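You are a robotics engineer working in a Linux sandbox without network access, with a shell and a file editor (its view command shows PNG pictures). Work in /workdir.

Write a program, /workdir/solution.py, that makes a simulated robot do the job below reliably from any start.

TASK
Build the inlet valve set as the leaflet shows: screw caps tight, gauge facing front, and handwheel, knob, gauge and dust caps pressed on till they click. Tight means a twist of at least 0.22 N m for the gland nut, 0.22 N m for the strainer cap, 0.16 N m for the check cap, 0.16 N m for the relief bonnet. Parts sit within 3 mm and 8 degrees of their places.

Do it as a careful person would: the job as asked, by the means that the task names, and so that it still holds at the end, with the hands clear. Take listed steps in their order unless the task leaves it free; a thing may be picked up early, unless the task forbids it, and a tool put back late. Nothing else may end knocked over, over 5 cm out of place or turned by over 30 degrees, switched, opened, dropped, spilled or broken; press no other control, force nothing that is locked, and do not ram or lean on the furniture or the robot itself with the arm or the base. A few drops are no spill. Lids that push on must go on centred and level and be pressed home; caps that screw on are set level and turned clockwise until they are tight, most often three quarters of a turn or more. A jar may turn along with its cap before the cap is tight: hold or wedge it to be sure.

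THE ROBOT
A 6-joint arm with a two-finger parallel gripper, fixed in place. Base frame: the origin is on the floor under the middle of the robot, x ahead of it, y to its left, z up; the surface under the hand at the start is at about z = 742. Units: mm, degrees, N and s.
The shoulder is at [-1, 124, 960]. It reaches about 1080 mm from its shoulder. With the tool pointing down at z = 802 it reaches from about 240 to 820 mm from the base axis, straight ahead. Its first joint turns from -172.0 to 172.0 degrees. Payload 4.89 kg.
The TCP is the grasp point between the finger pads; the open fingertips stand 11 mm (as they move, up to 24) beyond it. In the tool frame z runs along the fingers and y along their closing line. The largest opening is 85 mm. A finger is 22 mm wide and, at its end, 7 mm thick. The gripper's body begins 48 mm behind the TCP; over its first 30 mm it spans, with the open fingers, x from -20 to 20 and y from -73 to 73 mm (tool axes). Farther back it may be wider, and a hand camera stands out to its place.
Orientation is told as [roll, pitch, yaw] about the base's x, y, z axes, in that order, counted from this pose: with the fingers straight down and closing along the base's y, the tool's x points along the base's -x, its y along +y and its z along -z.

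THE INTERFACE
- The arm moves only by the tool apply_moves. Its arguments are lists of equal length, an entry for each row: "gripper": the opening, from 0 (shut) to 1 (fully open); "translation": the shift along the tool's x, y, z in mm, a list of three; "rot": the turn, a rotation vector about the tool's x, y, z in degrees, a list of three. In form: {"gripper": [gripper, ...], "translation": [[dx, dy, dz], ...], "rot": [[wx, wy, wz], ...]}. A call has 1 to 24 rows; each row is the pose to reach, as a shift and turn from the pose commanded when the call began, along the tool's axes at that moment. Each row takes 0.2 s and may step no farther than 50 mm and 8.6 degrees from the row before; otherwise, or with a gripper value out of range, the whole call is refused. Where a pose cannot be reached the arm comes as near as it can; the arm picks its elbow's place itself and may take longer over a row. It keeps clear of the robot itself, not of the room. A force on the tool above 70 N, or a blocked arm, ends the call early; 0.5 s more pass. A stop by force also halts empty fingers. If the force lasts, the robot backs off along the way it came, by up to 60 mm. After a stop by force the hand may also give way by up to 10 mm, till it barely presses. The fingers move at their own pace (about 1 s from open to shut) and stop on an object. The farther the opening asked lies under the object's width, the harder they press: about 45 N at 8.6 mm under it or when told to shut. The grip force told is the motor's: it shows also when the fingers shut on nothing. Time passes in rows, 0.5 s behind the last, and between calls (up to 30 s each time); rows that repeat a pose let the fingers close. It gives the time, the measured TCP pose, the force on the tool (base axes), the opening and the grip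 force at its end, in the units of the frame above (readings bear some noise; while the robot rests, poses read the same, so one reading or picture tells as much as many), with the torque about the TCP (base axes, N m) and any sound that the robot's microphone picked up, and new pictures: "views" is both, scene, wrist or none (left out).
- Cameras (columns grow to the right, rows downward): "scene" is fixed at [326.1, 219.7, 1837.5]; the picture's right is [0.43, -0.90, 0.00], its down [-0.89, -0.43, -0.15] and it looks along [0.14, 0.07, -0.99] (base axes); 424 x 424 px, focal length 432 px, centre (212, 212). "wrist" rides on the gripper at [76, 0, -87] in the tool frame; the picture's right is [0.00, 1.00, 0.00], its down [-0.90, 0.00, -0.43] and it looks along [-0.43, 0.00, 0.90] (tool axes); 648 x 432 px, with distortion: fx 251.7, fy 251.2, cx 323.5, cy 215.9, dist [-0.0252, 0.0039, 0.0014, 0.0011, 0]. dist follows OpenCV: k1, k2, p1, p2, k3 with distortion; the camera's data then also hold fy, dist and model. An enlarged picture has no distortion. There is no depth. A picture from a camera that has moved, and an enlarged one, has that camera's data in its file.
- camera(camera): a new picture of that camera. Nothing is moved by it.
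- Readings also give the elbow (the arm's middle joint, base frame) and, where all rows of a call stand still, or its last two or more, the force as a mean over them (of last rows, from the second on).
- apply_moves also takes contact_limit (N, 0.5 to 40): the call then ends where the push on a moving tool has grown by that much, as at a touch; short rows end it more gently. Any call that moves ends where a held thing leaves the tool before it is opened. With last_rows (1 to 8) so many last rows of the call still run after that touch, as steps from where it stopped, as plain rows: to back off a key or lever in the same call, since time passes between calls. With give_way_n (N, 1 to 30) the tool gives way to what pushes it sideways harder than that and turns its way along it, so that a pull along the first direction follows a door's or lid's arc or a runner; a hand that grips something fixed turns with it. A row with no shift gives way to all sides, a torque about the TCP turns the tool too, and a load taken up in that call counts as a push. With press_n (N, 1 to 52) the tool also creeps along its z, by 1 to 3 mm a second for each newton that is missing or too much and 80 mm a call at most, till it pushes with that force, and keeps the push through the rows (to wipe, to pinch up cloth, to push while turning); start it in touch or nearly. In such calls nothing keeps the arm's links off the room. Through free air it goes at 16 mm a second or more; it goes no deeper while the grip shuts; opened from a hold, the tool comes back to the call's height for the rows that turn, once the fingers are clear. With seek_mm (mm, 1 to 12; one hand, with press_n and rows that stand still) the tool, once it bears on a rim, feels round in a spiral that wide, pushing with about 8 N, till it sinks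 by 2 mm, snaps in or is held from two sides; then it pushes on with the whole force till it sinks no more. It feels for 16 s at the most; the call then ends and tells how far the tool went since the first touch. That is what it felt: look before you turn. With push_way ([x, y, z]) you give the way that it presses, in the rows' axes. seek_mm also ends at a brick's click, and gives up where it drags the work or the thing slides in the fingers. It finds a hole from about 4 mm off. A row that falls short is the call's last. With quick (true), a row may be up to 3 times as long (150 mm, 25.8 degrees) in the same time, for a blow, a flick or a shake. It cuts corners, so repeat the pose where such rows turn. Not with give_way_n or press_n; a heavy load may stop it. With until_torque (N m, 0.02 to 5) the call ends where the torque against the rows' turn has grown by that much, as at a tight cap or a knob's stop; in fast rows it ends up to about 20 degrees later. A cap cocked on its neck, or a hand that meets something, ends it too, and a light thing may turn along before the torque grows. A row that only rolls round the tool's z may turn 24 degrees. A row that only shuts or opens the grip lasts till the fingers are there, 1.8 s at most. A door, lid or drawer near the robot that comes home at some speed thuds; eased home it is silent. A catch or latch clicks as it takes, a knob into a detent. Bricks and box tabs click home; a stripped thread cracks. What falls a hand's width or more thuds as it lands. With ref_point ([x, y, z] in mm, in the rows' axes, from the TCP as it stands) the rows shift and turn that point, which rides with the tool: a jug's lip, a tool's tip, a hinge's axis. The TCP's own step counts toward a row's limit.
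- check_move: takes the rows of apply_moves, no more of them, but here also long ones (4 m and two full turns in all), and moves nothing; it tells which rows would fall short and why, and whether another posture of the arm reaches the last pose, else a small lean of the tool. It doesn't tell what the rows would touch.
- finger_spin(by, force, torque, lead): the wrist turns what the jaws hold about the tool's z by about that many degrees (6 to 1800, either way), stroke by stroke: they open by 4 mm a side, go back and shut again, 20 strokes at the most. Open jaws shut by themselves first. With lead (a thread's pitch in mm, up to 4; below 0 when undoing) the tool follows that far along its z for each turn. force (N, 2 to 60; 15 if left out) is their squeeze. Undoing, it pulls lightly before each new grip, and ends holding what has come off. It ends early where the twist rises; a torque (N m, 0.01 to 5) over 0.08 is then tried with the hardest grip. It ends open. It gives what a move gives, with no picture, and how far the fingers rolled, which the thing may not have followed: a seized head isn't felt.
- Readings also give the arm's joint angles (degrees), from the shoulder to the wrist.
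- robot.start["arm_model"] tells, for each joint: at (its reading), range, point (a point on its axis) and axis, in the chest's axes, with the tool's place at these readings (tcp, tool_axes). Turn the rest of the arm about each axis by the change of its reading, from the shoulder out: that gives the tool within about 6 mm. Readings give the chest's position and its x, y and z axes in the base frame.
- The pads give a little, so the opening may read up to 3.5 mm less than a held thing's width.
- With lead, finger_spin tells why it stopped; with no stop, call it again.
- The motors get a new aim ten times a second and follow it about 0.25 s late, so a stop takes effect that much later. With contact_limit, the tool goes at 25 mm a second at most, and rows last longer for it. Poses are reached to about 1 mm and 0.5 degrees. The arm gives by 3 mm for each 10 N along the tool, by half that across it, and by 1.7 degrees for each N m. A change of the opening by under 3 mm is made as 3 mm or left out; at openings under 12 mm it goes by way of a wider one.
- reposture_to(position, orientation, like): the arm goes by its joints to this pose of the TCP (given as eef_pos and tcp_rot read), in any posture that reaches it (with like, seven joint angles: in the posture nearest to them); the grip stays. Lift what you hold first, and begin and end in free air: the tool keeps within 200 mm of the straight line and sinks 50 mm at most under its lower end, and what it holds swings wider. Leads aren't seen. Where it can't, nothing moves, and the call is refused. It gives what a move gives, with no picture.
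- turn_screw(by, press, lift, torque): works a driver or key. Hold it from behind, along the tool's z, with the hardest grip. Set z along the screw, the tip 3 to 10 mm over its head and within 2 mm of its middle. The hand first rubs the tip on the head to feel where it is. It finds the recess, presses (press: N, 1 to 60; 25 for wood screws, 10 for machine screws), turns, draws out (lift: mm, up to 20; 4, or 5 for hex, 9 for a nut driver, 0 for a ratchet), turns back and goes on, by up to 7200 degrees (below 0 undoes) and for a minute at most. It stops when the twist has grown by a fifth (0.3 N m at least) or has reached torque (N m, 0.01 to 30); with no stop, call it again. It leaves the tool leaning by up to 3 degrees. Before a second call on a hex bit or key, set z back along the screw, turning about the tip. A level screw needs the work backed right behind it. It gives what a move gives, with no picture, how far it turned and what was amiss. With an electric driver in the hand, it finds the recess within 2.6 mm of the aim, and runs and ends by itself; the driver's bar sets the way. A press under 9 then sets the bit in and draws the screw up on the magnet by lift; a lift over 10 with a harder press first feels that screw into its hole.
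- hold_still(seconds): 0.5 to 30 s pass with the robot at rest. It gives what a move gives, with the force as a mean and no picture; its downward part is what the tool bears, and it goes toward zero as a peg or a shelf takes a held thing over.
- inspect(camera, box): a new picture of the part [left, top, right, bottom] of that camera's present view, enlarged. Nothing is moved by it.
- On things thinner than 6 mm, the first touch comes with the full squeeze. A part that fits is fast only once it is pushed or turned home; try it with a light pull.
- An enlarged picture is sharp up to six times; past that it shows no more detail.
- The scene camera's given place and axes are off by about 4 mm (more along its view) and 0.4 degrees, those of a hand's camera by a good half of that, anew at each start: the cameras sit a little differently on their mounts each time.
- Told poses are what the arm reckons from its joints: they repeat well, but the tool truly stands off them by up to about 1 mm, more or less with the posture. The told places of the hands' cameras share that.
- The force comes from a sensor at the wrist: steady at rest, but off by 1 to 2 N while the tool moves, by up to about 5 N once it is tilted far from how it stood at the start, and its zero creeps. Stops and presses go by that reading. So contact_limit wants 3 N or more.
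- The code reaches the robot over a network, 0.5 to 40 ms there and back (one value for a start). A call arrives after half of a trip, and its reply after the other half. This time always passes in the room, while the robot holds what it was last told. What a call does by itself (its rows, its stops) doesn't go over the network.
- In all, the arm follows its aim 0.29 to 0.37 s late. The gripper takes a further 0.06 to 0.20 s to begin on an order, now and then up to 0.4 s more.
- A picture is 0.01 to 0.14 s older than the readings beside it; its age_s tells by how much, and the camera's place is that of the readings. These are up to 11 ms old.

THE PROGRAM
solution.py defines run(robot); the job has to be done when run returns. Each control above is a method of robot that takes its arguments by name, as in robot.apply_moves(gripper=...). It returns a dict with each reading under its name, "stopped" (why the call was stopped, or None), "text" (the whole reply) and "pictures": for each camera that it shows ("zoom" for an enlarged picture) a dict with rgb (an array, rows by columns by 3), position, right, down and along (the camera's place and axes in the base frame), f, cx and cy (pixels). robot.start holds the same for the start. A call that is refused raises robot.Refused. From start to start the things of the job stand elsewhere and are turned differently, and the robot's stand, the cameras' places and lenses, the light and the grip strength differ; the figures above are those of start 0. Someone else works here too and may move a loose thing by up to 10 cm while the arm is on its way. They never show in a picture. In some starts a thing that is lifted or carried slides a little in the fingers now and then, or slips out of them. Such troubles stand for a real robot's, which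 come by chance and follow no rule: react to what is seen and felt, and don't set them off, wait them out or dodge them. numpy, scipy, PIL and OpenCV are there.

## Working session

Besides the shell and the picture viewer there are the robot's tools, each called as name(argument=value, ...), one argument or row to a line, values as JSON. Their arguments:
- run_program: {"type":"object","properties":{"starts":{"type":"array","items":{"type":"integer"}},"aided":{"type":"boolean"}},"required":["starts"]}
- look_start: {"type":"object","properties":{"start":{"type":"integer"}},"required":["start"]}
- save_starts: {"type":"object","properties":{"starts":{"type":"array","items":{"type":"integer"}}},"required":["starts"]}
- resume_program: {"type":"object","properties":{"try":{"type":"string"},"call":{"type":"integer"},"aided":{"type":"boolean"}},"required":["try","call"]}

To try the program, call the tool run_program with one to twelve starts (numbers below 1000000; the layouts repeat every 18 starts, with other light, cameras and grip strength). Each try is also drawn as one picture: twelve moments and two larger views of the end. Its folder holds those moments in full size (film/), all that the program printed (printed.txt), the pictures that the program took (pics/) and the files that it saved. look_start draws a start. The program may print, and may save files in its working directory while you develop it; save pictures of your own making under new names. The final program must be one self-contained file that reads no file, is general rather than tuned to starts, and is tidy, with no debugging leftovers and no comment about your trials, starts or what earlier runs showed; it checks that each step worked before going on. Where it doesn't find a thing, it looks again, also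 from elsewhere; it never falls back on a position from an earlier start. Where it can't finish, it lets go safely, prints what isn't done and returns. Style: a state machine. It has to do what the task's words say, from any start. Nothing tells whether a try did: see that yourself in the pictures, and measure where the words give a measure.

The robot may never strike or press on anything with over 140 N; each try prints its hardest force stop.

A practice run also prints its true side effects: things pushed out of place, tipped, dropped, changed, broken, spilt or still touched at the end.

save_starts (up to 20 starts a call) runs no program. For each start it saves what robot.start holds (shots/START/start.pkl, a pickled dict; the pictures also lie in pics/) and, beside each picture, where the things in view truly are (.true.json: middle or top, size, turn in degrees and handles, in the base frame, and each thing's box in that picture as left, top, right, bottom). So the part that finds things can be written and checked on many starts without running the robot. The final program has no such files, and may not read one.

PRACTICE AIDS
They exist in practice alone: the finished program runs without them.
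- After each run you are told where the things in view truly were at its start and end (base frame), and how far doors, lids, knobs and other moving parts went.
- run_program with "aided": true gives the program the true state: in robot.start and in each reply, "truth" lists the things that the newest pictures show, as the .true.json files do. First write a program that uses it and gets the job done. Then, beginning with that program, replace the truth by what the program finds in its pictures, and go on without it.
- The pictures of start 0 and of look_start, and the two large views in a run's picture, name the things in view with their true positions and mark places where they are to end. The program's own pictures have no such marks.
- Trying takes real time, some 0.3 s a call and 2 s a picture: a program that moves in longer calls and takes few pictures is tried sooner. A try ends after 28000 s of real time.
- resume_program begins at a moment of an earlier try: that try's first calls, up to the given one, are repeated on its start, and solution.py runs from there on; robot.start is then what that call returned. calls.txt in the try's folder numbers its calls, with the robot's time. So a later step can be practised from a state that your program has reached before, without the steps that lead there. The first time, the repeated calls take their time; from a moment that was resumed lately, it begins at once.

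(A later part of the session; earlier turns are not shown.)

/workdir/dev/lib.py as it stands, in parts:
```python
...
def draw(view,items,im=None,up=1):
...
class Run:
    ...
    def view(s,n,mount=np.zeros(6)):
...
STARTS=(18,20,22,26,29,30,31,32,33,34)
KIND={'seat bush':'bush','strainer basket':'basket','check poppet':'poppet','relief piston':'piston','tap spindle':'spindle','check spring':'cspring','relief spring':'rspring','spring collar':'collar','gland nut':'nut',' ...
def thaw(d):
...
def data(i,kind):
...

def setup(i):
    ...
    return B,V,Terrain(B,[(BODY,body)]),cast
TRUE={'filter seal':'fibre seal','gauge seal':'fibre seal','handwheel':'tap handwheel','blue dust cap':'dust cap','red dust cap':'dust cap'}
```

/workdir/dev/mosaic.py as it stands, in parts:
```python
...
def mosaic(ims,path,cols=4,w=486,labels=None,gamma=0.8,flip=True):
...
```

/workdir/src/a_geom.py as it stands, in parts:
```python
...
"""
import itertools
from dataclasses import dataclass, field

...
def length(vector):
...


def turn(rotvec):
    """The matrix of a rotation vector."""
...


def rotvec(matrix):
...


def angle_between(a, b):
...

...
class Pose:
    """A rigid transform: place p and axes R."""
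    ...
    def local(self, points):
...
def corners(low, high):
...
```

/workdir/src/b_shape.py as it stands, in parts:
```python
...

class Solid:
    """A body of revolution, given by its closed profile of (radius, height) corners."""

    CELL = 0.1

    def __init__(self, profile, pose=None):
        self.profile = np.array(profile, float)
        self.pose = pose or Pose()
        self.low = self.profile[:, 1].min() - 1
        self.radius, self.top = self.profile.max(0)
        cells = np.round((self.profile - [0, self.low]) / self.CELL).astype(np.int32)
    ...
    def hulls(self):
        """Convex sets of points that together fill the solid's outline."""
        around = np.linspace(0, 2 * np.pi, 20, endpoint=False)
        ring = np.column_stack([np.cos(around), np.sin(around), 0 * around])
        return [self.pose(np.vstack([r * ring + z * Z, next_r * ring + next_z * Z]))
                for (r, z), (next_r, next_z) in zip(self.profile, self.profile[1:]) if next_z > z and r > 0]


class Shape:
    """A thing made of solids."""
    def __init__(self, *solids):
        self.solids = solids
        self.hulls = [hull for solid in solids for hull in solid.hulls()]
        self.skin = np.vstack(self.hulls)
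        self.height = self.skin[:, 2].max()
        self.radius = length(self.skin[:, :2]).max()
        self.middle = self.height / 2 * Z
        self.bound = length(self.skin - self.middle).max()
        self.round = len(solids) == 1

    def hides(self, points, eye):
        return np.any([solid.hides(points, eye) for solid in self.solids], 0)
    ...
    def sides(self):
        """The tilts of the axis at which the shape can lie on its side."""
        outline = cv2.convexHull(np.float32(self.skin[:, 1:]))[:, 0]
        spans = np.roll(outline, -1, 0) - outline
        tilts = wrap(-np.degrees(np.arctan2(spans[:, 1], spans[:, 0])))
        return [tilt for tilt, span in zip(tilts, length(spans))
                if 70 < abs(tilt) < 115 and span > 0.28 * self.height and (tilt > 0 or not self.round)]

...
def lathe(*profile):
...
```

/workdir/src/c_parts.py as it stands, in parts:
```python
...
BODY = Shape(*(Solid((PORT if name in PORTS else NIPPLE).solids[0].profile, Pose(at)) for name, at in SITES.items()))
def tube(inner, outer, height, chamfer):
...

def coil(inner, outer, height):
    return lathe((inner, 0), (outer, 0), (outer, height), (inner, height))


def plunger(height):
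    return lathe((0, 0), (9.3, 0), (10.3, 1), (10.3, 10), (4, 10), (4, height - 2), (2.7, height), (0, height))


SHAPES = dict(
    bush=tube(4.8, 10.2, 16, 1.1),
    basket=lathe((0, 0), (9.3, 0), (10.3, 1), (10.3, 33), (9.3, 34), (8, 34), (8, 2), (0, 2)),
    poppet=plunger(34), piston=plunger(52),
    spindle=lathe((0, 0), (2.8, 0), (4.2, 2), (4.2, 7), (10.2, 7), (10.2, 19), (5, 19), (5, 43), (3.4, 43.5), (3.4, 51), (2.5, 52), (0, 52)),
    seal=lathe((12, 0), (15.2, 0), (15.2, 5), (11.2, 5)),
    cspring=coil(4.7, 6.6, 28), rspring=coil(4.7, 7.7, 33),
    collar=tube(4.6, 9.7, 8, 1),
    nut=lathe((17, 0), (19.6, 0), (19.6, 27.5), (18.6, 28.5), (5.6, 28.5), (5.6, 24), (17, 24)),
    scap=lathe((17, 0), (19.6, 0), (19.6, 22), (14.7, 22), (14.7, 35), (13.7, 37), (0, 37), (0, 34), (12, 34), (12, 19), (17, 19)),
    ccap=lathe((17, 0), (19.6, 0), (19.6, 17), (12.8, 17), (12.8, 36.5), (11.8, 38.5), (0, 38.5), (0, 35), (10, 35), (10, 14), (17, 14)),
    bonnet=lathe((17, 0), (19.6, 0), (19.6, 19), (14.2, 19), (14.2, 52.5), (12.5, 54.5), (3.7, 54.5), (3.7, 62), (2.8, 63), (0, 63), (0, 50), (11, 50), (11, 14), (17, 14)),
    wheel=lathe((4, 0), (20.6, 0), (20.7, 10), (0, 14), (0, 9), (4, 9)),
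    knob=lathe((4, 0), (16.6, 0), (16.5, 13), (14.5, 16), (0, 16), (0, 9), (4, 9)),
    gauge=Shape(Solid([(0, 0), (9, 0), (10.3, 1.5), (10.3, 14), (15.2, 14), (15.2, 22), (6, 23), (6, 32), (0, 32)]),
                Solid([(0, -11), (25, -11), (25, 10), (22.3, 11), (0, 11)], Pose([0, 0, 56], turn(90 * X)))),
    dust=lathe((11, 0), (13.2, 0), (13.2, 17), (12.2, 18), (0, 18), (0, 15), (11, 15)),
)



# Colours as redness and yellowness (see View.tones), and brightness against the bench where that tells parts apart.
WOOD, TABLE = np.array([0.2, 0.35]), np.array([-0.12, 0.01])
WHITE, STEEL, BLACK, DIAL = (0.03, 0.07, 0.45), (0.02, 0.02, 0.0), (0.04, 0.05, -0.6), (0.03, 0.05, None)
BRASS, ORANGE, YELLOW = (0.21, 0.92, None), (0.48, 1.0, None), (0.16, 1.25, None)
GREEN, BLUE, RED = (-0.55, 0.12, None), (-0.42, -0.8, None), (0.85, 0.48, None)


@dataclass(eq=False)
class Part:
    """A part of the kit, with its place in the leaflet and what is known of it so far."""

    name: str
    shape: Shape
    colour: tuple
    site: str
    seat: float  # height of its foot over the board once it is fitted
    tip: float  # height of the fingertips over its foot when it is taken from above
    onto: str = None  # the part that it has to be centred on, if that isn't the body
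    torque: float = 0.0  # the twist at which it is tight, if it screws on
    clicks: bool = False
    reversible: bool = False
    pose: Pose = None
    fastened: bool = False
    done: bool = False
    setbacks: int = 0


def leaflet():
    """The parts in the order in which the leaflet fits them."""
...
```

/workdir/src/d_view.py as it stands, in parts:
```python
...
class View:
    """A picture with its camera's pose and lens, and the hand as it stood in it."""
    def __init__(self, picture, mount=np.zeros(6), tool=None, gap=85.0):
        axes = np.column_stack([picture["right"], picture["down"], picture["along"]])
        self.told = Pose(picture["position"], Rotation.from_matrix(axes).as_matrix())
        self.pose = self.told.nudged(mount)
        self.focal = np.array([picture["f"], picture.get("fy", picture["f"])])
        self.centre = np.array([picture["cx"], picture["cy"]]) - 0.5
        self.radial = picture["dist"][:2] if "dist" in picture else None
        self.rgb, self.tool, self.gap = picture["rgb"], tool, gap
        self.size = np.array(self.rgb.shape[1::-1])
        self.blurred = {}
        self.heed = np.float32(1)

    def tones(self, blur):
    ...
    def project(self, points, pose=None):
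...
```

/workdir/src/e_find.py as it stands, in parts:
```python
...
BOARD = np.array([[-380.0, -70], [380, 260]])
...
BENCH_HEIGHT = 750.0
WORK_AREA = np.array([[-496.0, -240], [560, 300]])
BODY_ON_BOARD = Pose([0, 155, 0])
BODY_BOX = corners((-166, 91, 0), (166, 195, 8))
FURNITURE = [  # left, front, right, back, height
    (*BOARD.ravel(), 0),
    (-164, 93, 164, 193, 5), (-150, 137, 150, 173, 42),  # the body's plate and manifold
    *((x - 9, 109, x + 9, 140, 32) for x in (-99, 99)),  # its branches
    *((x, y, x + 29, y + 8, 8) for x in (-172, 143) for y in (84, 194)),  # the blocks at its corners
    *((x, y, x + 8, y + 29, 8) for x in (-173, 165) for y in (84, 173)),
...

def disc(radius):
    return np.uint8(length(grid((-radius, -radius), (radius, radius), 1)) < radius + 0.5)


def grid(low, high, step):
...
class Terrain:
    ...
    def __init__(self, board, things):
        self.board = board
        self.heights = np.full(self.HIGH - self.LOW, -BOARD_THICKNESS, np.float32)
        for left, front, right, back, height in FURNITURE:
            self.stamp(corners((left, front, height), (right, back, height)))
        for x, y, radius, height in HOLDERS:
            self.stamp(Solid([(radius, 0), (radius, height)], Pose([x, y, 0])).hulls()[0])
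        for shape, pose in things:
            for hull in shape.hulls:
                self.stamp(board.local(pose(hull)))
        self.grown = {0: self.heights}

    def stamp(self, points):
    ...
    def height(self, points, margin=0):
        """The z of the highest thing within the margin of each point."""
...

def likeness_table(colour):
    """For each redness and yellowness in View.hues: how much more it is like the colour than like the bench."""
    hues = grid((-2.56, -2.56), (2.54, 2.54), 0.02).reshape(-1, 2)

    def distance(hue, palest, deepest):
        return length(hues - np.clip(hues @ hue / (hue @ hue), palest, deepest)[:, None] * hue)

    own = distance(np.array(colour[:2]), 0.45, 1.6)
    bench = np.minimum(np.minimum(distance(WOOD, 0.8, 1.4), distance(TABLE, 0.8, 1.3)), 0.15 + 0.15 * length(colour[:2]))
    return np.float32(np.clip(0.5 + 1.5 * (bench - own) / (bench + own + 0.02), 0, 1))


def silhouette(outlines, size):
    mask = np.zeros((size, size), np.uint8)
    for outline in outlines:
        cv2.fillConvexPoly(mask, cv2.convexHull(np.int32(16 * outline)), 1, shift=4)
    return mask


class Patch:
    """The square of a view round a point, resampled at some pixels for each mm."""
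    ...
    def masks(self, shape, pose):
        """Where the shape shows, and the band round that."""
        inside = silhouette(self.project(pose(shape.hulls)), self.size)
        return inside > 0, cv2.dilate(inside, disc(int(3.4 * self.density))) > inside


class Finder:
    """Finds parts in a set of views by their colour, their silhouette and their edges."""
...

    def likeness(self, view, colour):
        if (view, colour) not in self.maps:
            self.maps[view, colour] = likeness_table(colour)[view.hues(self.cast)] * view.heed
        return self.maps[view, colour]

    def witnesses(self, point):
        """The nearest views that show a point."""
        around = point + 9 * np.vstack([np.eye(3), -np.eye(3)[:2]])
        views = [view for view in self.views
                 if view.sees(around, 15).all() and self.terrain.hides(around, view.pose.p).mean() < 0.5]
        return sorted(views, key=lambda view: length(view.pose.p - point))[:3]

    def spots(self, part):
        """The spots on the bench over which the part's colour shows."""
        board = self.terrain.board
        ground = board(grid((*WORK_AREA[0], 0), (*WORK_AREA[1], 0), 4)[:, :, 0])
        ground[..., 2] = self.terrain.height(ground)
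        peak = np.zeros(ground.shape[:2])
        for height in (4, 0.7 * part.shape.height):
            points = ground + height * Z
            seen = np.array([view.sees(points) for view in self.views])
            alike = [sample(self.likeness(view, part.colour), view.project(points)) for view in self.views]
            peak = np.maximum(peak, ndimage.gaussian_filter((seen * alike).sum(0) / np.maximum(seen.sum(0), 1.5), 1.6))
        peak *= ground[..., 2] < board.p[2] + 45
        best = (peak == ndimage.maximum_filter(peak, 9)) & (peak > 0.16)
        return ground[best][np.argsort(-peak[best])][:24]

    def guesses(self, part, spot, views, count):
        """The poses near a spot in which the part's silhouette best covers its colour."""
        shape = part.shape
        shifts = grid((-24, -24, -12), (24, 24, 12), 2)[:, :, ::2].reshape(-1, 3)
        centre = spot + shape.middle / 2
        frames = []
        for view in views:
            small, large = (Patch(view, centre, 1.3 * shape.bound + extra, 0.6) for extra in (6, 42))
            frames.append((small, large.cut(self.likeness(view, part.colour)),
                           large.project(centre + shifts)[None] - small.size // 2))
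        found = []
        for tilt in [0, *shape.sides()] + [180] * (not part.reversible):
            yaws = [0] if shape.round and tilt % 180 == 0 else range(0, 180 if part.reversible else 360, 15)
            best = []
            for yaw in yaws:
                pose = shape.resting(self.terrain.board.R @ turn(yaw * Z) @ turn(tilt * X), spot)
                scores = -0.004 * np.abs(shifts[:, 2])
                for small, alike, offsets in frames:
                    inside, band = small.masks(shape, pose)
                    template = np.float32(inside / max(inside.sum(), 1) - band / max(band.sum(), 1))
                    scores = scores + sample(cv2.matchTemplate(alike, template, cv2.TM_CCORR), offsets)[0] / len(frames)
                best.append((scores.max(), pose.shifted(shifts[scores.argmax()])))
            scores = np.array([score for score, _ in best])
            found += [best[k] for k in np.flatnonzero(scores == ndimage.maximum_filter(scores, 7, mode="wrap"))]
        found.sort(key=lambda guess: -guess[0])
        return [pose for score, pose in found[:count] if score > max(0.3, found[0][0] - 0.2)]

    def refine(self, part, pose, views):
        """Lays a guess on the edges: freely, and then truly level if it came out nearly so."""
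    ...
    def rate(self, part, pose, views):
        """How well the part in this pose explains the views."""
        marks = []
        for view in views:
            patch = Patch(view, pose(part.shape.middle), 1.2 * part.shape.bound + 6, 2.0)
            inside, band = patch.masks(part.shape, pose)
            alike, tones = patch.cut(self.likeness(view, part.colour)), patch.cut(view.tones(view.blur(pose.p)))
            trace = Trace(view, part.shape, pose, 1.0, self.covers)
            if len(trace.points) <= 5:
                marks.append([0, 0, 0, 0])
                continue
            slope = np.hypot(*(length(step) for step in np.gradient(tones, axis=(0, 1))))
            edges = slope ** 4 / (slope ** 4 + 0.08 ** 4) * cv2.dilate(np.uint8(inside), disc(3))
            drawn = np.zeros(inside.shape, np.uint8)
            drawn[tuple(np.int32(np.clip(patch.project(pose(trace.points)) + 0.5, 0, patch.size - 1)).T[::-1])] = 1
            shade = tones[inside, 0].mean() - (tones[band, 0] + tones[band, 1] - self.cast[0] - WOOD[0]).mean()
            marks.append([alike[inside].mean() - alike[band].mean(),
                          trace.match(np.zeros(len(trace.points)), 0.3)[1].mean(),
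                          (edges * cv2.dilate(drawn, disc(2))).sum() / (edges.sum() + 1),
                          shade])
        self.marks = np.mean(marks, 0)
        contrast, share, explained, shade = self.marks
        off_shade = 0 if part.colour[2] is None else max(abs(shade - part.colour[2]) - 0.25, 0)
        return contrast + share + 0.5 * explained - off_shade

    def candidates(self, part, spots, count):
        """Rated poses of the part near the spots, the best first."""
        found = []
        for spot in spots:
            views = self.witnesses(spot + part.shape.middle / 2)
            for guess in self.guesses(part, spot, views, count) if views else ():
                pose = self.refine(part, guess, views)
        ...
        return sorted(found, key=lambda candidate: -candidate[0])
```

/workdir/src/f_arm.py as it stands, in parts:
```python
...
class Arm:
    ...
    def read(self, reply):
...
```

View /tmp/m.png

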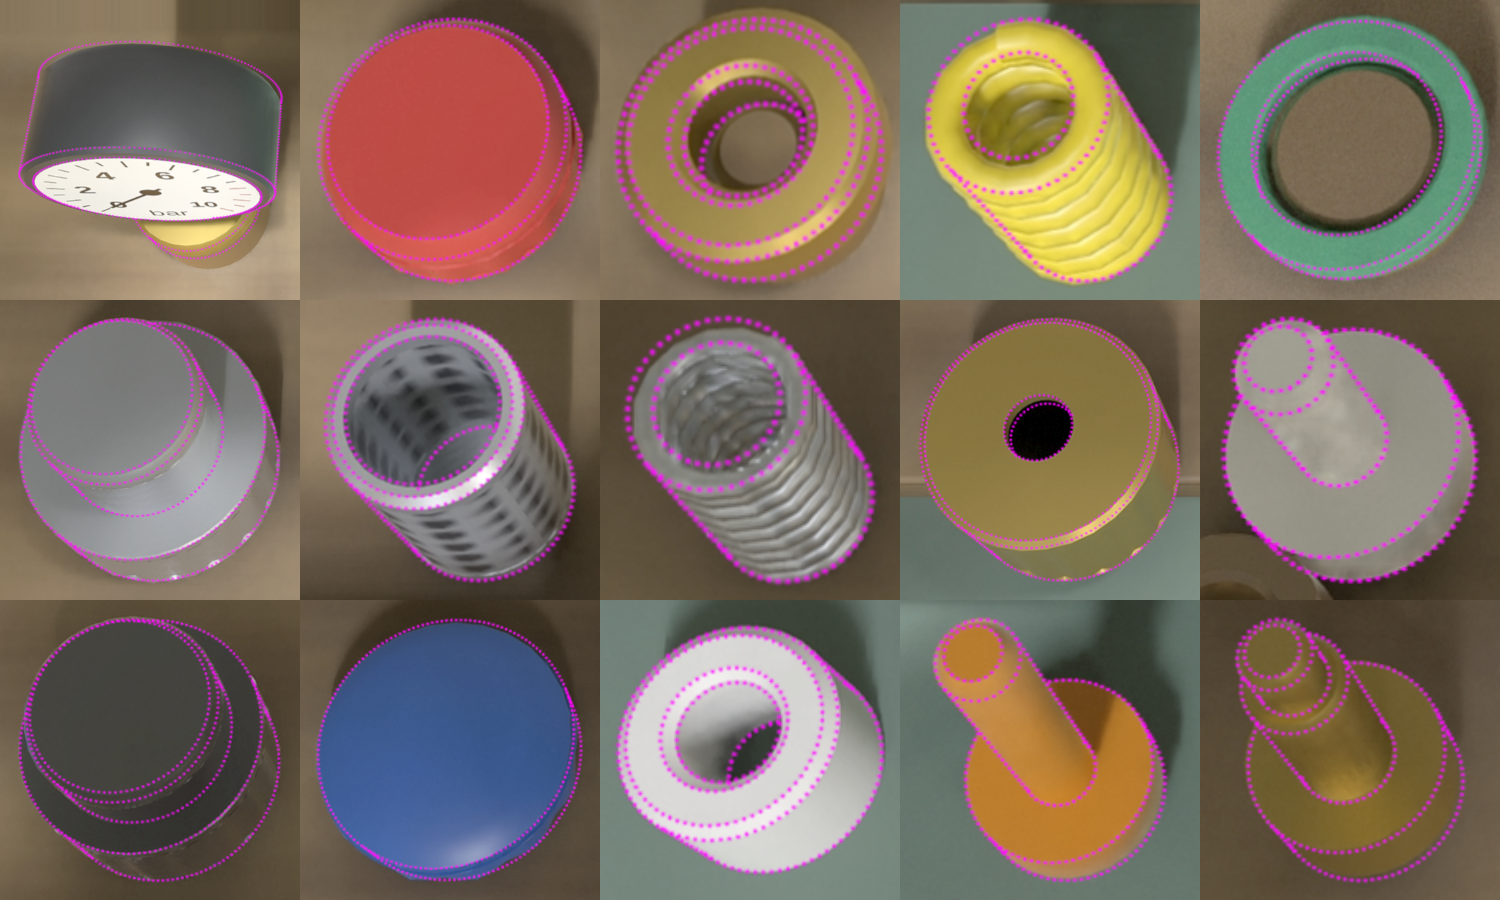

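```bash
cd /workdir && python3 - <<'E'
s=open('src/c_parts.py').read()
a=s.index("def coil("); b=s.index("# Colours as")
s=s[:a]+'''def plunger(height):
    return lathe((0, 0), (9.2, 0), (10.35, 2), (10.35, 10), (4, 10), (4, height - 2), (2.8, height), (0, height))


def screw_cap(*crown):
    return lathe((17, 0), (19.7, 0), *crown)


SHAPES = dict(
    bush=tube(4.9, 10.3, 16, 1.1),
    basket=lathe((0, 0), (9.3, 0), (10.35, 1.1), (10.35, 32.9), (9.3, 34), (8.2, 34), (8.2, 2), (0, 2)),
    poppet=plunger(34), piston=plunger(52),
    spindle=lathe((0, 0), (2.8, 0), (4.2, 2), (4.2, 8), (10.2, 8.4), (10.2, 19.7), (4.9, 19.7), (4.9, 43.8),
                  (3.4, 44.2), (3.4, 50.6), (2.6, 52), (0, 52)),
    seal=tube(10.6, 16.05, 5, 0.8),
    cspring=tube(4.5, 6.8, 28, 0.8), rspring=tube(4.5, 8.1, 33, 1.1),
    collar=tube(4.7, 10, 8, 0.7),
    nut=screw_cap((19.9, 27.2), (18.9, 28.4), (5.6, 28.4), (5.4, 26), (17, 24)),
    scap=screw_cap((19.7, 22.2), (15.2, 22.4), (15.2, 33.8), (14, 36.7), (0, 36.7),
                   (0, 34), (12, 34), (12, 19), (17, 19)),
    ccap=screw_cap((19.8, 17.4), (13.1, 17.6), (13.1, 35.4), (12, 38), (0, 38), (0, 35), (10, 35), (10, 14), (17, 14)),
    bonnet=screw_cap((19.7, 19), (14.2, 19), (14.2, 52.5), (12.5, 54.5), (3.7, 54.5), (3.7, 62), (2.8, 63), (0, 63),
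                     (0, 50), (11, 50), (11, 14), (17, 14)),
    wheel=lathe((4, 0), (20.6, 0), (21, 8.8), (0, 14), (0, 9), (4, 9)),
    knob=lathe((4, 0), (16.6, 0), (17, 9.8), (14.5, 15.7), (0, 16), (0, 9), (4, 9)),
    gauge=Shape(Solid([(0, 0), (9, 0), (10.3, 1.5), (10.3, 14), (15.2, 14), (15.2, 22), (6, 23), (6, 32), (0, 32)]),
                Solid([(0, -11), (25, -11), (25, 10), (22.3, 11), (0, 11)], Pose([0, 0, 56], turn(90 * X)))),
    dust=lathe((11, 0), (13.2, 0), (13.2, 17), (12.2, 18), (0, 18), (0, 15), (11, 15)),
)

# Hues as redness and yellowness (see View.tones).
WOOD, TABLE, PLATE = (0.2, 0.35), (-0.12, 0.01), (-0.03, -0.01)
GREY, BRASS, ORANGE, YELLOW = (0.03, 0.05), (0.21, 0.92), (0.48, 1.0), (0.16, 1.25)
GREEN, BLUE, RED = (-0.55, 0.12), (-0.42, -0.8), (0.85, 0.48)
# The range of a grey part's log brightness against the wood.
WHITE, STEEL, BLACK, ANY_SHADE = (0.4, 9), (-0.15, 0.9), (-9, 0), (-9, 9)


'''+s[s.index("@dataclass"):]
s=s.replace("    colour: tuple\n","    hues: tuple\n").replace("    reversible: bool = False\n","    reversible: bool = False\n    shade: tuple = ANY_SHADE\n")
import re
s=re.sub(r'(Part\(.*\], )(WHITE|STEEL|BLACK)(.*)\),',r'\1(GREY,)\3, shade=\2),',s)
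s=re.sub(r'(Part\(.*\], )(ORANGE|BRASS|GREEN|YELLOW|BLUE|RED),',r'\1(\2,),',s).replace("DIAL,","(GREY, BRASS),")
open('src/c_parts.py','w').write(s)

s=open('src/b_shape.py').read()
s=s.replace('''        around = np.linspace(0, 2 * np.pi, 20, endpoint=False)
        ring = np.column_stack([np.cos(around), np.sin(around), 0 * around])
        return [self.pose(np.vstack([r * ring + z * Z, next_r * ring + next_z * Z]))''','''        return [self.pose(np.vstack([r * RING + z * Z, next_r * RING + next_z * Z]))''')
s=s.replace('''

class Solid:''','''
RING = np.array([turn(angle * Z) @ X for angle in range(0, 360, 18)])


class Solid:''')
s=s.replace('''        self.round = len(solids) == 1
''','''        self.round = len(solids) == 1
        self.bore = solids[0].profile[:, 0].min() * RING
''')
open('src/b_shape.py','w').write(s)

s=open('src/e_find.py').read()
a=s.index("def likeness_table"); b=s.index("def silhouette")
s=s[:a]+'''@functools.cache
def likeness_table(part_hues):
    """How much each hue (see View.hues) speaks for a part, before the bench, the body's plate and the body."""
    hues = grid((-2.56, -2.56), (2.54, 2.54), 0.02).reshape(-1, 2)

    def distance(hue, palest, deepest):
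        return length(hues - np.clip(hues @ hue / np.dot(hue, hue), palest, deepest)[:, None] * hue)

    own = np.min([distance(hue, 0.45, 1.6) for hue in part_hues], 0)
    bench = np.minimum(distance(WOOD, 0.8, 1.4), distance(TABLE, 0.8, 1.3)).clip(0, 0.15 + 0.15 * length(part_hues).max())
    other = np.minimum(bench, [bench, distance(PLATE, 0.8, 1.5), distance(BRASS, 0.45, 1.6)])
    return np.float32(np.clip(0.45 + 1.5 * (other - own) / (other + own + 0.02), 0, 1))


'''+s[b:]
s=s.replace('''        return inside > 0, cv2.dilate''','''        if shape.bore.any():
            top, foot = (silhouette([self.project(pose(shape.bore + z * Z))], self.size) for z in (shape.height, 0))
            inside -= inside & top & foot
        return inside > 0, cv2.dilate''')
a=s.index("    def likeness(self"); b=s.index("    def witnesses")
s=s[:a]+'''    def likeness(self, view, part):
        """For each pixel of a view: how much its hue speaks for the part."""
        if (view, part.hues) not in self.maps:
            board, backdrop = self.terrain.board, np.zeros(view.rgb.shape[:2], np.uint8)
            brass = [*BODY_ON_BOARD(BODY.hulls), *map(block, BODY_BLOCKS)]
            for label, hull in [(1, block(BODY_PLATE))] + [(2, hull) for hull in brass]:
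                if view.pose.local(board(hull))[:, 2].min() > 10:
                    cv2.fillConvexPoly(backdrop, cv2.convexHull(np.int32(view.project(board(hull)))), label)
            self.maps[view, part.hues] = likeness_table(part.hues)[backdrop, view.hues(self.cast)]
        return self.maps[view, part.hues]

'''+s[b:]
s=s.replace("view, part.colour)","view, part)")
s=s.replace('''        off_shade = 0 if part.colour[2] is None else max(abs(shade - part.colour[2]) - 0.25, 0)
        return contrast + share + 0.5 * explained - off_shade''','''        return contrast + share + 0.5 * explained - abs(shade - np.clip(shade, *part.shade))''')
s=s.replace('''BODY_BOX = corners((-166, 91, 0), (166, 195, 8))
FURNITURE = [  # left, front, right, back, height
    (*BOARD.ravel(), 0),
    (-164, 93, 164, 193, 5), (-150, 137, 150, 173, 42),  # the body's plate and manifold
    *((x - 9, 109, x + 9, 140, 32) for x in (-99, 99)),  # its branches
    *((x, y, x + 29, y + 8, 8) for x in (-172, 143) for y in (84, 194)),  # the blocks at its corners''','''BODY_PLATE = (-164, 93, 164, 193, 5)  # blocks are given as left, front, right, back, height
BODY_BLOCKS = [(-150, 137, 150, 173, 41), (-108, 109, -90, 140, 32), (90, 109, 108, 140, 32)]
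BLOCKS = [
    (*BOARD.ravel(), 0), BODY_PLATE, *BODY_BLOCKS,
    *((x, y, x + 29, y + 8, 8) for x in (-172, 143) for y in (84, 194)),  # the stops at the plate's corners''')
s=s.replace('''        for left, front, right, back, height in FURNITURE:
            self.stamp(corners((left, front, height), (right, back, height)))''','''        for sides in BLOCKS:
            self.stamp(block(sides))''')
s=s.replace('''def disc(radius):''','''def block(sides):
    return corners((*sides[:2], 0), sides[2:])


def disc(radius):''')
s=s.replace("WORK_AREA = np.array([[-496.0, -240], [560, 300]])","WORK_AREA = np.array([[-490.0, -228], [560, 290]])")
s=s.replace("shifts = grid((-24, -24, -12), (24, 24, 12), 2)","shifts = grid((-24, -24, -16), (24, 24, 12), 2)")
open('src/e_find.py','w').write(s)
s=open('src/a_geom.py').read().replace("import itertools\nfrom dataclasses import dataclass, field","import functools\nimport itertools\nfrom dataclasses import dataclass"); open('src/a_geom.py','w').write(s)
s=open('src/d_view.py').read().replace("        self.heed = np.float32(1)\n",""); open('src/d_view.py','w').write(s)
s=open('dev/lib.py').read(); s=re.sub(r"        v.heed=cv2.*\n","",s); open('dev/lib.py','w').write(s)
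E
cat > /tmp/c.py <<'E'
from dev.lib import *
res={}
for i in STARTS:
    B,V,ter,cast=setup(i); F=Finder(V,ter,cast); T=data(i,'things')[0][1]
    if not any(t['name']=='pressure gauge' for t in T): T.append(dict(name='pressure gauge',centre=B([345,150,42.5]),tilt=0))
    for p in leaflet():
        if p.name=='gauge seal': continue
        c=F.candidates(p,F.spots(p),3); nm=TRUE.get(p.name,p.name)
        if nm=='dust cap':
            c=[x for x in c if min(length(x[1](p.shape.middle)-t['centre']) for t in T)>20]; print(i,p.name[:3],[(round(x[0],2),*B.local(x[1].p).round().tolist(),round(angle_between(x[1].axis,Z))) for x in c[:2]].__repr__().replace('np.float64',''),end=' ' if p.name[0]=='b' else '\n'); continue
        def ok(pose):
            a=angle_between(pose.axis,Z); return any(t['name']==nm and length(pose(p.shape.middle)-t['centre'])<4 and (abs(a-t['tilt'])<12 or p.reversible and abs(180-a-t['tilt'])<12) for t in T)
        def on(pose): return any(length(pose(p.shape.middle)-t['centre'])<30 for t in T)
        g=[x[0] for x in c if ok(x[1])]+[0]; b=[x[0] for x in c if not ok(x[1]) and on(x[1])]+[0]; f=[x[0] for x in c if not on(x[1])]+[0]
        res.setdefault(p.name,[]).append((g[0],b[0],f[0]))
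for k,v in res.items(): print('%-16s'%k,'  '.join('%3d/%3d/%3d'%tuple(100*np.array(x))+('!' if x[0]<max(x[1:])+.02 else ' ') for x in v))
E
time ./py /tmp/c.py
```

```text
18 blu [((1.84), -344.0, 74.0, 1.0, 0), ((1.74), -344.0, 74.0, 18.0, 180)] 18 red [((1.78), 259.0, 2.0, 1.0, 0), ((1.63), 259.0, 2.0, 19.0, 180)]
20 blu [((1.91), -331.0, 56.0, 0.0, 0), ((1.79), -331.0, 56.0, 17.0, 180)] 20 red [((1.87), 262.0, 0.0, 0.0, 0), ((1.66), 262.0, 0.0, 18.0, 180)]
22 blu [((1.92), -345.0, 75.0, -0.0, 0), ((1.8), -345.0, 75.0, 17.0, 180)] 22 red [((1.91), 275.0, 0.0, 0.0, 0), ((1.68), 276.0, 0.0, 17.0, 180)]
26 blu [((1.91), -331.0, 57.0, -0.0, 0), ((1.8), -331.0, 57.0, 17.0, 180)] 26 red [((1.82), 275.0, 0.0, 0.0, 0), ((1.66), 274.0, -0.0, 18.0, 175)]
29 blu [((1.83), -359.0, 79.0, -0.0, 0), ((1.73), -358.0, 79.0, 17.0, 180)] 29 red [((1.79), 261.0, -1.0, -0.0, 0), ((1.6), 261.0, -2.0, 17.0, 180)]
30 blu [((1.87), -345.0, 75.0, -0.0, 0), ((1.78), -345.0, 75.0, 17.0, 180)] 30 red [((1.87), 291.0, 17.0, -0.0, 0), ((1.66), 291.0, 17.0, 17.0, 180)]
31 blu [((1.95), -345.0, 75.0, 0.0, 0), ((1.83), -345.0, 75.0, 17.0, 180)] 31 red [((1.89), 257.0, 3.0, 0.0, 0), ((1.69), 257.0, 3.0, 18.0, 180)]
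32 blu [((1.72), -345.0, 75.0, 0.0, 0), ((1.67), -345.0, 75.0, 18.0, 180)] 32 red [((1.75), 263.0, -14.0, 2.0, 0), ((1.6), 263.0, -14.0, 18.0, 180)]
33 blu [((1.82), -333.0, 75.0, 1.0, 0), ((1.75), -333.0, 75.0, 18.0, 180)] 33 red [((1.85), 274.0, -0.0, -0.0, 0), ((1.65), 275.0, -0.0, 18.0, 180)]
34 blu [((1.86), -360.0, 84.0, 1.0, 0), ((1.74), -360.0, 84.0, 18.0, 180)] 34 red [((1.8), 275.0, 1.0, 2.0, 0), ((1.59), 276.0, 1.0, 19.0, 180)]
seat bush          0/151/ 96!  175/144/109   158/139/108   160/134/104   153/139/103   178/138/101   169/142/107   114/132/ 99!  165/138/103   158/138/103 
strainer basket  134/128/102   163/160/ 93   162/157/114   156/147/ 93   150/142/ 97   159/155/ 94   159/152/100   135/129/ 99   154/146/ 92   153/149/ 97 
check poppet     179/153/105   192/159/106   188/156/105   180/139/102   172/147/105   196/142/107   192/163/108   165/149/100     0/157/101!  173/145/102 
relief piston    146/106/ 90   172/105/ 93   159/108/ 94   158/125/ 86   159/117/ 96   176/110/ 93   184/112/ 93   152/103/ 84   156/125/ 83     0/106/ 85!
tap spindle      159/135/ 86   183/120/  0   186/134/ 80   179/126/  0   161/125/ 78   194/140/  0   178/129/  0   166/131/  0   169/122/  0   179/119/  0 
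filter seal      179/  0/  0   190/  0/  0   189/  0/  0   186/  0/  0   179/  0/  0   186/  0/  0   188/  0/  0   176/  0/  0   184/  0/  0   186/  0/  0 
check spring     153/119/124   186/128/120   185/112/124   177/105/126   162/124/124   175/109/126   167/110/121   158/107/123   182/112/120     0/110/114!
relief spring    172/104/  0   179/115/  0   183/116/ 96   165/102/  0   163/110/  0   173/126/  0   153/103/  0   172/114/  0   178/105/  0   153/114/  0 
spring collar    170/125/  0   178/132/ 99   180/129/  0   169/132/  0   156/114/  0   188/131/  0   193/125/  0   162/126/ 96   176/132/ 97   179/125/ 99 
gland nut        159/133/  0   183/141/  0   190/159/  0   172/146/  0   144/117/  0   148/121/  0   162/119/  0   161/134/  0   170/121/  0   164/140/  0 
strainer cap     140/114/ 46   172/132/  0   151/111/ 37   160/112/ 47   160/134/  0   146/115/ 35   149/112/ 45   132/109/ 38   159/132/ 38   149/116/ 42 
check cap        138/121/ 87   165/127/  0   171/120/ 89   177/126/ 73   158/122/ 79   174/120/100   175/126/ 71   154/134/ 84   159/129/ 88   158/132/ 86 
relief bonnet    141/113/  0   151/113/  0   144/125/  0   154/111/  0   143/ 96/  0   158/ 95/  0   165/ 98/  0   138/110/  0   144/106/  0   148/102/  0 
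handwheel        203/189/ 91   208/195/ 91   206/192/ 89   204/192/ 94   195/183/101   204/194/ 99   207/195/ 90   203/185/ 91   200/186/ 92   206/192/ 95 
test knob        156/137/122   163/144/116   176/155/116   166/144/117   155/136/117   171/151/116   186/163/119   146/135/110   165/144/115   162/140/112 
pressure gauge   144/101/ 95   155/ 91/ 58   150/108/100   152/ 99/ 79   152/ 94/  0   152/112/ 58   155/ 95/  0   147/ 99/ 74   155/ 92/114   155/ 97/ 75 
real	5m39.017s
user	5m35.521s
sys	0m1.298s
```

```bash
cd /workdir && cat > /tmp/c.py <<'E'
from dev.lib import *
ims=[]
for i,nm in((18,'seat bush'),(32,'seat bush'),(33,'check poppet'),(34,'relief piston'),(34,'check spring')):
    B,V,ter,cast=setup(i); F=Finder(V,ter,cast); T=data(i,'things')[0][1]; p=[p for p in leaflet() if p.name==nm][0]; t=[t for t in T if t['name']==nm][0]; c=np.array(t['centre'])
    sp=F.spots(p); d=length((sp-c)[:,:2]); W=F.witnesses(c)
    print(i,nm,B.local(c).round(),t['tilt'],len(sp),d.argmin(),d.min().round(),[V.index(w) for w in W],[(round(x[0],2),x[1](p.shape.middle)-c,x[2]) for x in F.candidates(p,[c-p.shape.middle],1)])
    if i==18: print(B.local(sp).round().tolist())
    for w in (W*3)[:3]:
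        P=Patch(w,c,50,1.5); ims+=[P.cut(w.rgb),np.uint8(255*P.cut(F.likeness(w,p)))[...,None].repeat(3,2)]
mosaic(ims,'/tmp/m.png',cols=6,w=150)
E
./py /tmp/c.py
```

```text
18 seat bush [-351. -108.   -3.] 180 24 5 1.0 [2, 1, 3] [(np.float64(1.33), array([ 1.07, -2.67,  2.03]), array([0.72, 0.32, 0.57, 0.75]))]
[[38.0, 284.0, 29.0], [-282.0, 152.0, 0.0], [-50.0, 284.0, 29.0], [-142.0, 276.0, 10.0], [370.0, 172.0, 0.0], [-350.0, -108.0, -12.0], [22.0, -0.0, 0.0], [150.0, 284.0, 29.0], [-66.0, 104.0, 5.0], [-238.0, 52.0, 0.0], [6.0, 104.0, 5.0], [-142.0, 104.0, 5.0], [58.0, 104.0, 5.0], [134.0, 104.0, 5.0], [26.0, 60.0, 0.0], [-490.0, 280.0, -12.0], [-490.0, 220.0, -12.0], [-490.0, -52.0, -12.0], [-490.0, 80.0, -12.0], [-490.0, 148.0, -12.0], [-490.0, 120.0, -12.0], [-490.0, 0.0, -12.0], [-490.0, 24.0, -12.0], [42.0, 184.0, 5.0]]
32 seat bush [-372. -105.   -4.] 180 24 3 3.0 [2, 1, 3] [(np.float64(1.15), array([ 0.63, -1.88, -0.14]), array([0.43, 0.34, 0.76, 0.9 ]))]
33 check poppet [-417.   96.   -2.] 90 24 4 7.0 [2, 1] [(np.float64(1.51), array([-0.63,  1.41, -3.91]), array([0.76, 0.4 , 0.7 , 1.02]))]
34 relief piston [ 38. -85.  14.] 0 24 22 181.0 [1, 4, 0] [(np.float64(1.68), array([ 0.64, -0.02,  0.67]), array([0.67, 0.63, 0.76, 0.26]))]
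34 check spring [-218.  200.   14.] 0 24 6 43.0 [3, 2, 1] [(np.float64(1.84), array([-0.46, -0.15,  1.05]), array([0.89, 0.6 , 0.69, 0.57]))]
```

View /tmp/m.png

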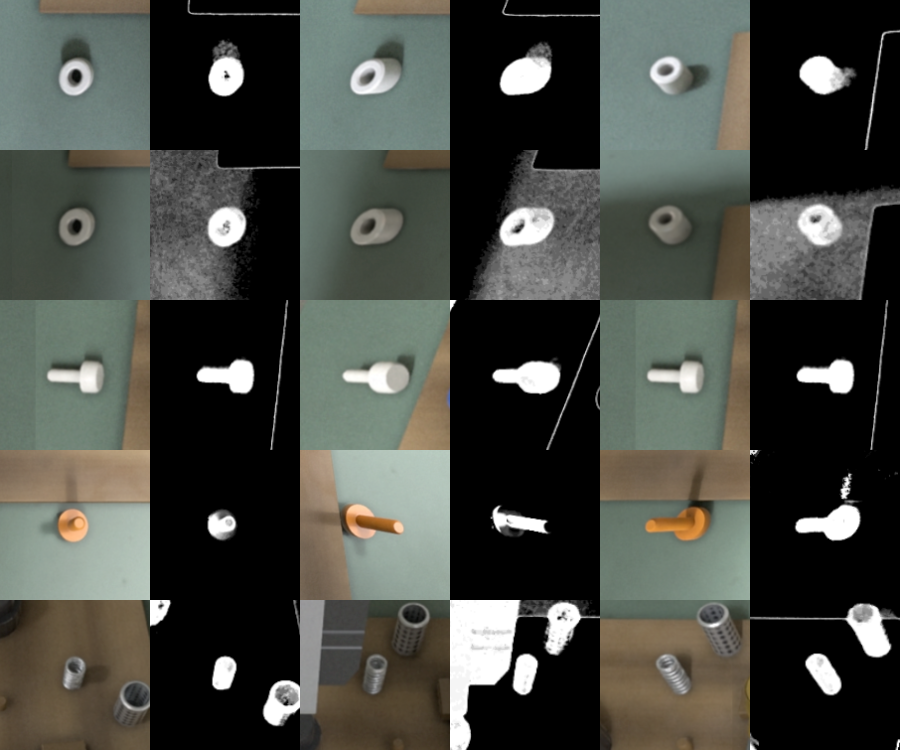

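```bash
cd /workdir && python3 - <<'E'
s=open('src/c_parts.py').read()
a=s.index("# Hues as"); b=s.index("# The range of a grey")
s=s[:a]+'''# Hues as redness and yellowness (see View.tones), from how they show in glare to how they show in shade.
WOOD, TABLE, PLATE = ((0.16, 0.26), (0.25, 0.55)), ((-0.14, -0.02), (-0.07, 0.09)), ((-0.04, -0.03), (-0.02, 0.01))
GREY, BRASS = ((0.01, -0.02), (0.06, 0.14)), ((0.09, 0.4), (0.33, 1.45))
ORANGE, YELLOW = ((0.27, 0.42), (0.7, 1.6)), ((0.07, 0.55), (0.25, 2.0))
GREEN, BLUE, RED = ((-0.26, 0.05), (-0.9, 0.2)), ((-0.2, -0.36), (-0.67, -1.3)), ((0.25, 0.13), (1.4, 0.8))
USUAL_WOOD = np.array([0.2, 0.35])
'''+s[b:]
open('src/c_parts.py','w').write(s)
s=open('src/b_shape.py').read().replace("span > 0.28 * self.height","span > 0.2 * self.height"); open('src/b_shape.py','w').write(s)
s=open('dev/lib.py').read().replace("-WOOD","-USUAL_WOOD"); open('dev/lib.py','w').write(s)
s=open('src/e_find.py').read()
a=s.index("    def distance(hue"); b=s.index("    return np.float32(np.clip(0.45")
s=s[:a]+'''    def distance(hue):
        span = np.subtract(hue[1], hue[0])
        return length(hues - hue[0] - np.clip((hues - hue[0]) @ span / (span @ span), 0, 1)[:, None] * span)

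    own = np.min([distance(hue) for hue in part_hues], 0)
    bench = np.minimum(distance(WOOD), distance(TABLE)).clip(0, 0.15 + 0.08 * length(part_hues).max())
    other = np.minimum(bench, [bench, distance(PLATE), distance(BRASS)])
'''+s[b:]
s=s.replace("- WOOD[0]","- USUAL_WOOD[0]").replace("[560, 290]","[560, 280]")
s=s.replace('''            peak = np.maximum(peak, ndimage.gaussian_filter((seen * alike).sum(0) / np.maximum(seen.sum(0), 1.5), 1.6))
''','''            alike = (seen * alike).sum(0) / np.maximum(seen.sum(0), 1.5)
            peak = np.maximum(peak, ndimage.gaussian_filter(alike, 1.4) - ndimage.gaussian_filter(alike, 7))
''').replace("(peak == ndimage.maximum_filter(peak, 9)) & (peak > 0.16)","(peak == ndimage.maximum_filter(peak, 7)) & (peak > 0.12)").replace("[:24]","[:36]")
s=s.replace('''    def guesses(self, part, spot, views, count):
        """The poses near a spot in which the part's silhouette best covers its colour."""
        shape = part.shape
''','''    def guesses(self, part, spot):
        """Scored poses near a spot in which the part's silhouette covers its colour best."""
        shape = part.shape
''').replace('''        frames = []
        for view in views:
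            small''','''        frames = []
        for view in self.witnesses(centre):
            small''').replace('''        found.sort(key=lambda guess: -guess[0])
        return [pose for score, pose in found[:count] if score > max(0.3, found[0][0] - 0.2)]
''','''        return best_first(found)[:4]
''')
a=s.index("    def candidates")
s=s[:a]+'''    def candidates(self, part, spots, expected=()):
        """Rated poses of the part, from the expected ones and from guesses near the spots; the best come first."""
        guesses = []
        for score, pose in best_first(guess for spot in spots for guess in self.guesses(part, spot)):
            if score > 0.25 and not any(length(pose.p - old.p) + 20 * length(pose.axis - old.axis) < 6 for old in guesses):
                guesses.append(pose)
        found = []
        for guess in [*expected, *guesses[:12]]:
            views = self.witnesses(guess(part.shape.middle))
            if views:
                pose = self.refine(part, guess, views)
                found.append((self.rate(part, pose, views), pose, self.marks))
        return best_first(found)


'''
s=s.replace('''def silhouette(''','''def best_first(scored):
    return sorted(scored, key=lambda entry: -entry[0])


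def silhouette(''')
s=s.replace("20 * length(pose.axis - old.axis) < 6","20 * np.abs(pose.R - old.R).max() < 6")
open('src/e_find.py','w').write(s)
E
cat > dev/t_find.py <<'E'
from dev.lib import *
from multiprocessing import Pool
cv2.setNumThreads(1)
def one(i):
    res={}
    B,V,ter,cast=setup(i); T=data(i,'things')[0][1]
    if not any(t['name']=='pressure gauge' for t in T): T.append(dict(name='pressure gauge',centre=B([345,150,42.5]),tilt=0))
    close=sys.argv[1]=='close'; F=Finder(V,ter,cast)
    if close: cl=data(i,'close')
    for p in leaflet():
        nm=TRUE.get(p.name,p.name)
        if p.name=='gauge seal' or nm=='dust cap': continue
        if close:
            vs=[(v,e[0]) for v,e in cl if e[0]['name']==nm][:2]
            if not vs: continue
            F=Finder([v for v,t in vs],ter,cast); c=np.array(vs[0][1]['centre']); c[2]=ter.height(c); c=F.candidates(p,[c])
        else: c=F.candidates(p,F.spots(p))
        def ok(pose):
            a=angle_between(pose.axis,Z); return any(t['name']==nm and length(pose(p.shape.middle)-t['centre'])<(2.5 if close else 4) and (abs(a-t['tilt'])<(4 if close else 12) or p.reversible and abs(180-a-t['tilt'])<4) for t in T) and (p.shape.round or pose.R[:,0]@B.R[:,0]>.99)
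        def on(pose): return any(length(pose(p.shape.middle)-t['centre'])<30 for t in T)
        g=[x[0] for x in c if ok(x[1])]+[0]; b=[x[0] for x in c if not ok(x[1]) and on(x[1])]+[0]; f=[x[0] for x in c if not on(x[1])]+[0]
        res[p.name]=(g[0],max(b[0],f[0]))
    return res
R=Pool(2).map(one,STARTS)
for k in R[0]: print('%-16s'%k,' '.join('%3d/%3d'%tuple(100*np.array(r[k]))+('!' if r[k][0]<r[k][1]+.03 else ' ') for r in R if k in r))
E
time ./py dev/t_find.py wide; time ./py dev/t_find.py close
```

```text
seat bush          0/154! 172/146  167/140  168/132  152/140  179/137  170/143  143/133  167/138  169/136 
strainer basket  146/141  174/171  173/168  170/162  160/153  170/166  168/162  144/132  164/155  164/157 
check poppet     182/155  193/160  187/155  178/150  174/146  196/141  194/164  168/152  191/161  172/147 
relief piston    130/ 94  166/127  153/127  156/108  140/106  169/126  184/109  146/117  166/132  182/127 
tap spindle      160/135  184/134  189/134  180/126  165/125  194/141  180/126  171/130  171/130  181/143 
filter seal      179/ 98  189/ 96  188/ 98  185/ 97  178/ 94  185/ 98  187/ 96  175/ 95  183/ 95  185/ 96 
check spring     155/125  188/127  188/126  180/123  165/124  179/119  172/125  159/122  183/120  185/116 
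relief spring    174/103  179/115  186/119  165/101  167/111  173/125  153/104  174/114  181/108  153/114 
spring collar    172/125  179/133  183/136  169/133  158/118  190/131  194/126  163/130  179/136  180/130 
gland nut        166/140  184/143  191/160  178/153  156/130  162/135  165/120  162/136  170/123  174/150 
strainer cap     149/129  176/135  163/129  164/119  163/136  164/136  160/113  134/110  161/129  161/118 
check cap        147/132  178/140  186/136  182/134  169/138  185/132  184/135  159/140  170/131  166/136 
relief bonnet    142/118  156/113  149/128  154/117  148/101  158/104  167/ 99  139/111  149/105  148/111 
handwheel        202/189  208/195  206/192  204/191  195/183  205/195  207/195  203/185  200/186  205/192 
test knob        165/146  169/151  185/164  170/149  162/143  181/161  192/169  154/142  173/151  163/140 
pressure gauge   152/146  161/147  158/144  158/145  157/150  160/146  162/150  153/144  160/153  159/147 
seat bush        212/142  215/136  198/139  194/142  206/143  194/151  215/131  202/136  193/152  211/138 
strainer basket  184/180  192/188  190/185  191/187  191/186  193/188  185/180  190/187  193/189  187/184 
check poppet     206/177  207/177  212/183  203/177  207/178  208/111  208/179  204/177  211/126  208/180 
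relief piston    194/ 92  203/ 97  197/ 96  205/101  183/110  198/ 90  205/ 95  193/ 94  224/107  218/ 99 
tap spindle      193/125  219/184  217/178  200/174  217/182  216/148  202/114  215/177  216/140  219/183 
filter seal      187/100    0/194!   0/188!   0/191! 187/101  187/103    0/188! 189/ 98  189/101    0/189!
check spring       0/180!   0/188!   0/182!   0/181!   0/172!   0/180!   0/185!   0/186!   0/186!   0/184!
relief spring    208/100  204/ 99  206/ 98  206/ 83  206/101  206/ 84  169/123  207/ 80  206/100  198/102 
spring collar    218/117  218/114  219/126  218/119  215/113  219/109  218/112  213/108  215/110  217/110 
gland nut        210/173  224/170  226/158  211/172  207/169  207/174  200/146  217/169  201/150  214/171 
strainer cap     207/130  210/135  210/143  206/133  207/125  205/132  210/125  202/120  209/132  207/126 
check cap        208/160  215/162  210/162  210/154  212/162  211/161  213/162  209/158  210/161  214/165 
relief bonnet    161/ 93  150/ 84  161/150  160/107  151/ 97  164/ 95  142/ 71  141/ 97  149/ 90  158/ 82 
handwheel        222/213  218/204  226/211  217/208  222/211  229/214  230/214  220/206  222/208  227/213 
test knob        226/204  228/201  224/201  226/202  225/200  225/201  224/198  226/198  226/201  222/201 
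pressure gauge     0/160!   0/154!   0/147!
real	3m21.414s
user	5m42.009s
sys	0m0.967s

real	0m34.235s
user	0m56.052s
sys	0m0.891s
```

```bash
cd /workdir && cat > /tmp/c.py <<'E'
from dev.lib import *
ims=[]
for i,nm in((18,'check spring'),(20,'filter seal'),(18,'pressure gauge'),(31,'relief bonnet'),(32,'relief bonnet'),(31,'tap spindle')):
    B,V,ter,cast=setup(i); p=[p for p in leaflet() if p.name==nm][0]; vs=[(v,e[0]) for v,e in data(i,'close') if e[0]['name']==TRUE.get(nm,nm)][:2]
    F=Finder([v for v,t in vs],ter,cast); c=np.array(vs[0][1]['centre']); s=c.copy(); s[2]=ter.height(c); cs=F.candidates(p,[s])
    print(nm,[(round(x[0],2),x[1](p.shape.middle)-c,rotvec(B.R.T@x[1].R).round(),x[2]) for x in cs[:1]])
    for w,t in vs:
        P=Patch(w,cs[0][1](p.shape.middle),p.shape.bound*1.1,170/p.shape.bound); ims.append(P.cut(draw(w,[(p.shape,cs[0][1])])))
mosaic(ims,'/tmp/m.png',cols=4,w=340,gamma=.7)
E
./py /tmp/c.py
```

```text
check spring [(np.float64(1.8), array([ 0.56, -0.98, -2.82]), array([ 8.,  0., -0.]), array([0.72, 0.71, 0.76, 0.66]))]
filter seal [(np.float64(1.95), array([-0.25, -0.  ,  0.1 ]), array([6., 1., 0.]), array([0.83, 0.64, 0.95, 0.17]))]
pressure gauge [(np.float64(1.61), array([-1.3 , -0.44,  0.45]), array([  -0.,   -0., -178.]), array([ 0.82,  0.51,  0.55, -0.04]))]
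relief bonnet [(np.float64(1.42), array([ 0.64, -0.68,  0.72]), array([96.,  4.,  5.]), array([0.67, 0.5 , 0.49, 0.12]))]
relief bonnet [(np.float64(1.41), array([ 0.29, -0.91,  0.34]), array([  19., -107., -124.]), array([0.66, 0.51, 0.46, 0.33]))]
tap spindle [(np.float64(2.03), array([ 0.54,  0.46, -0.13]), array([ 73., -87., -67.]), array([0.84, 0.76, 0.86, 0.35]))]
```

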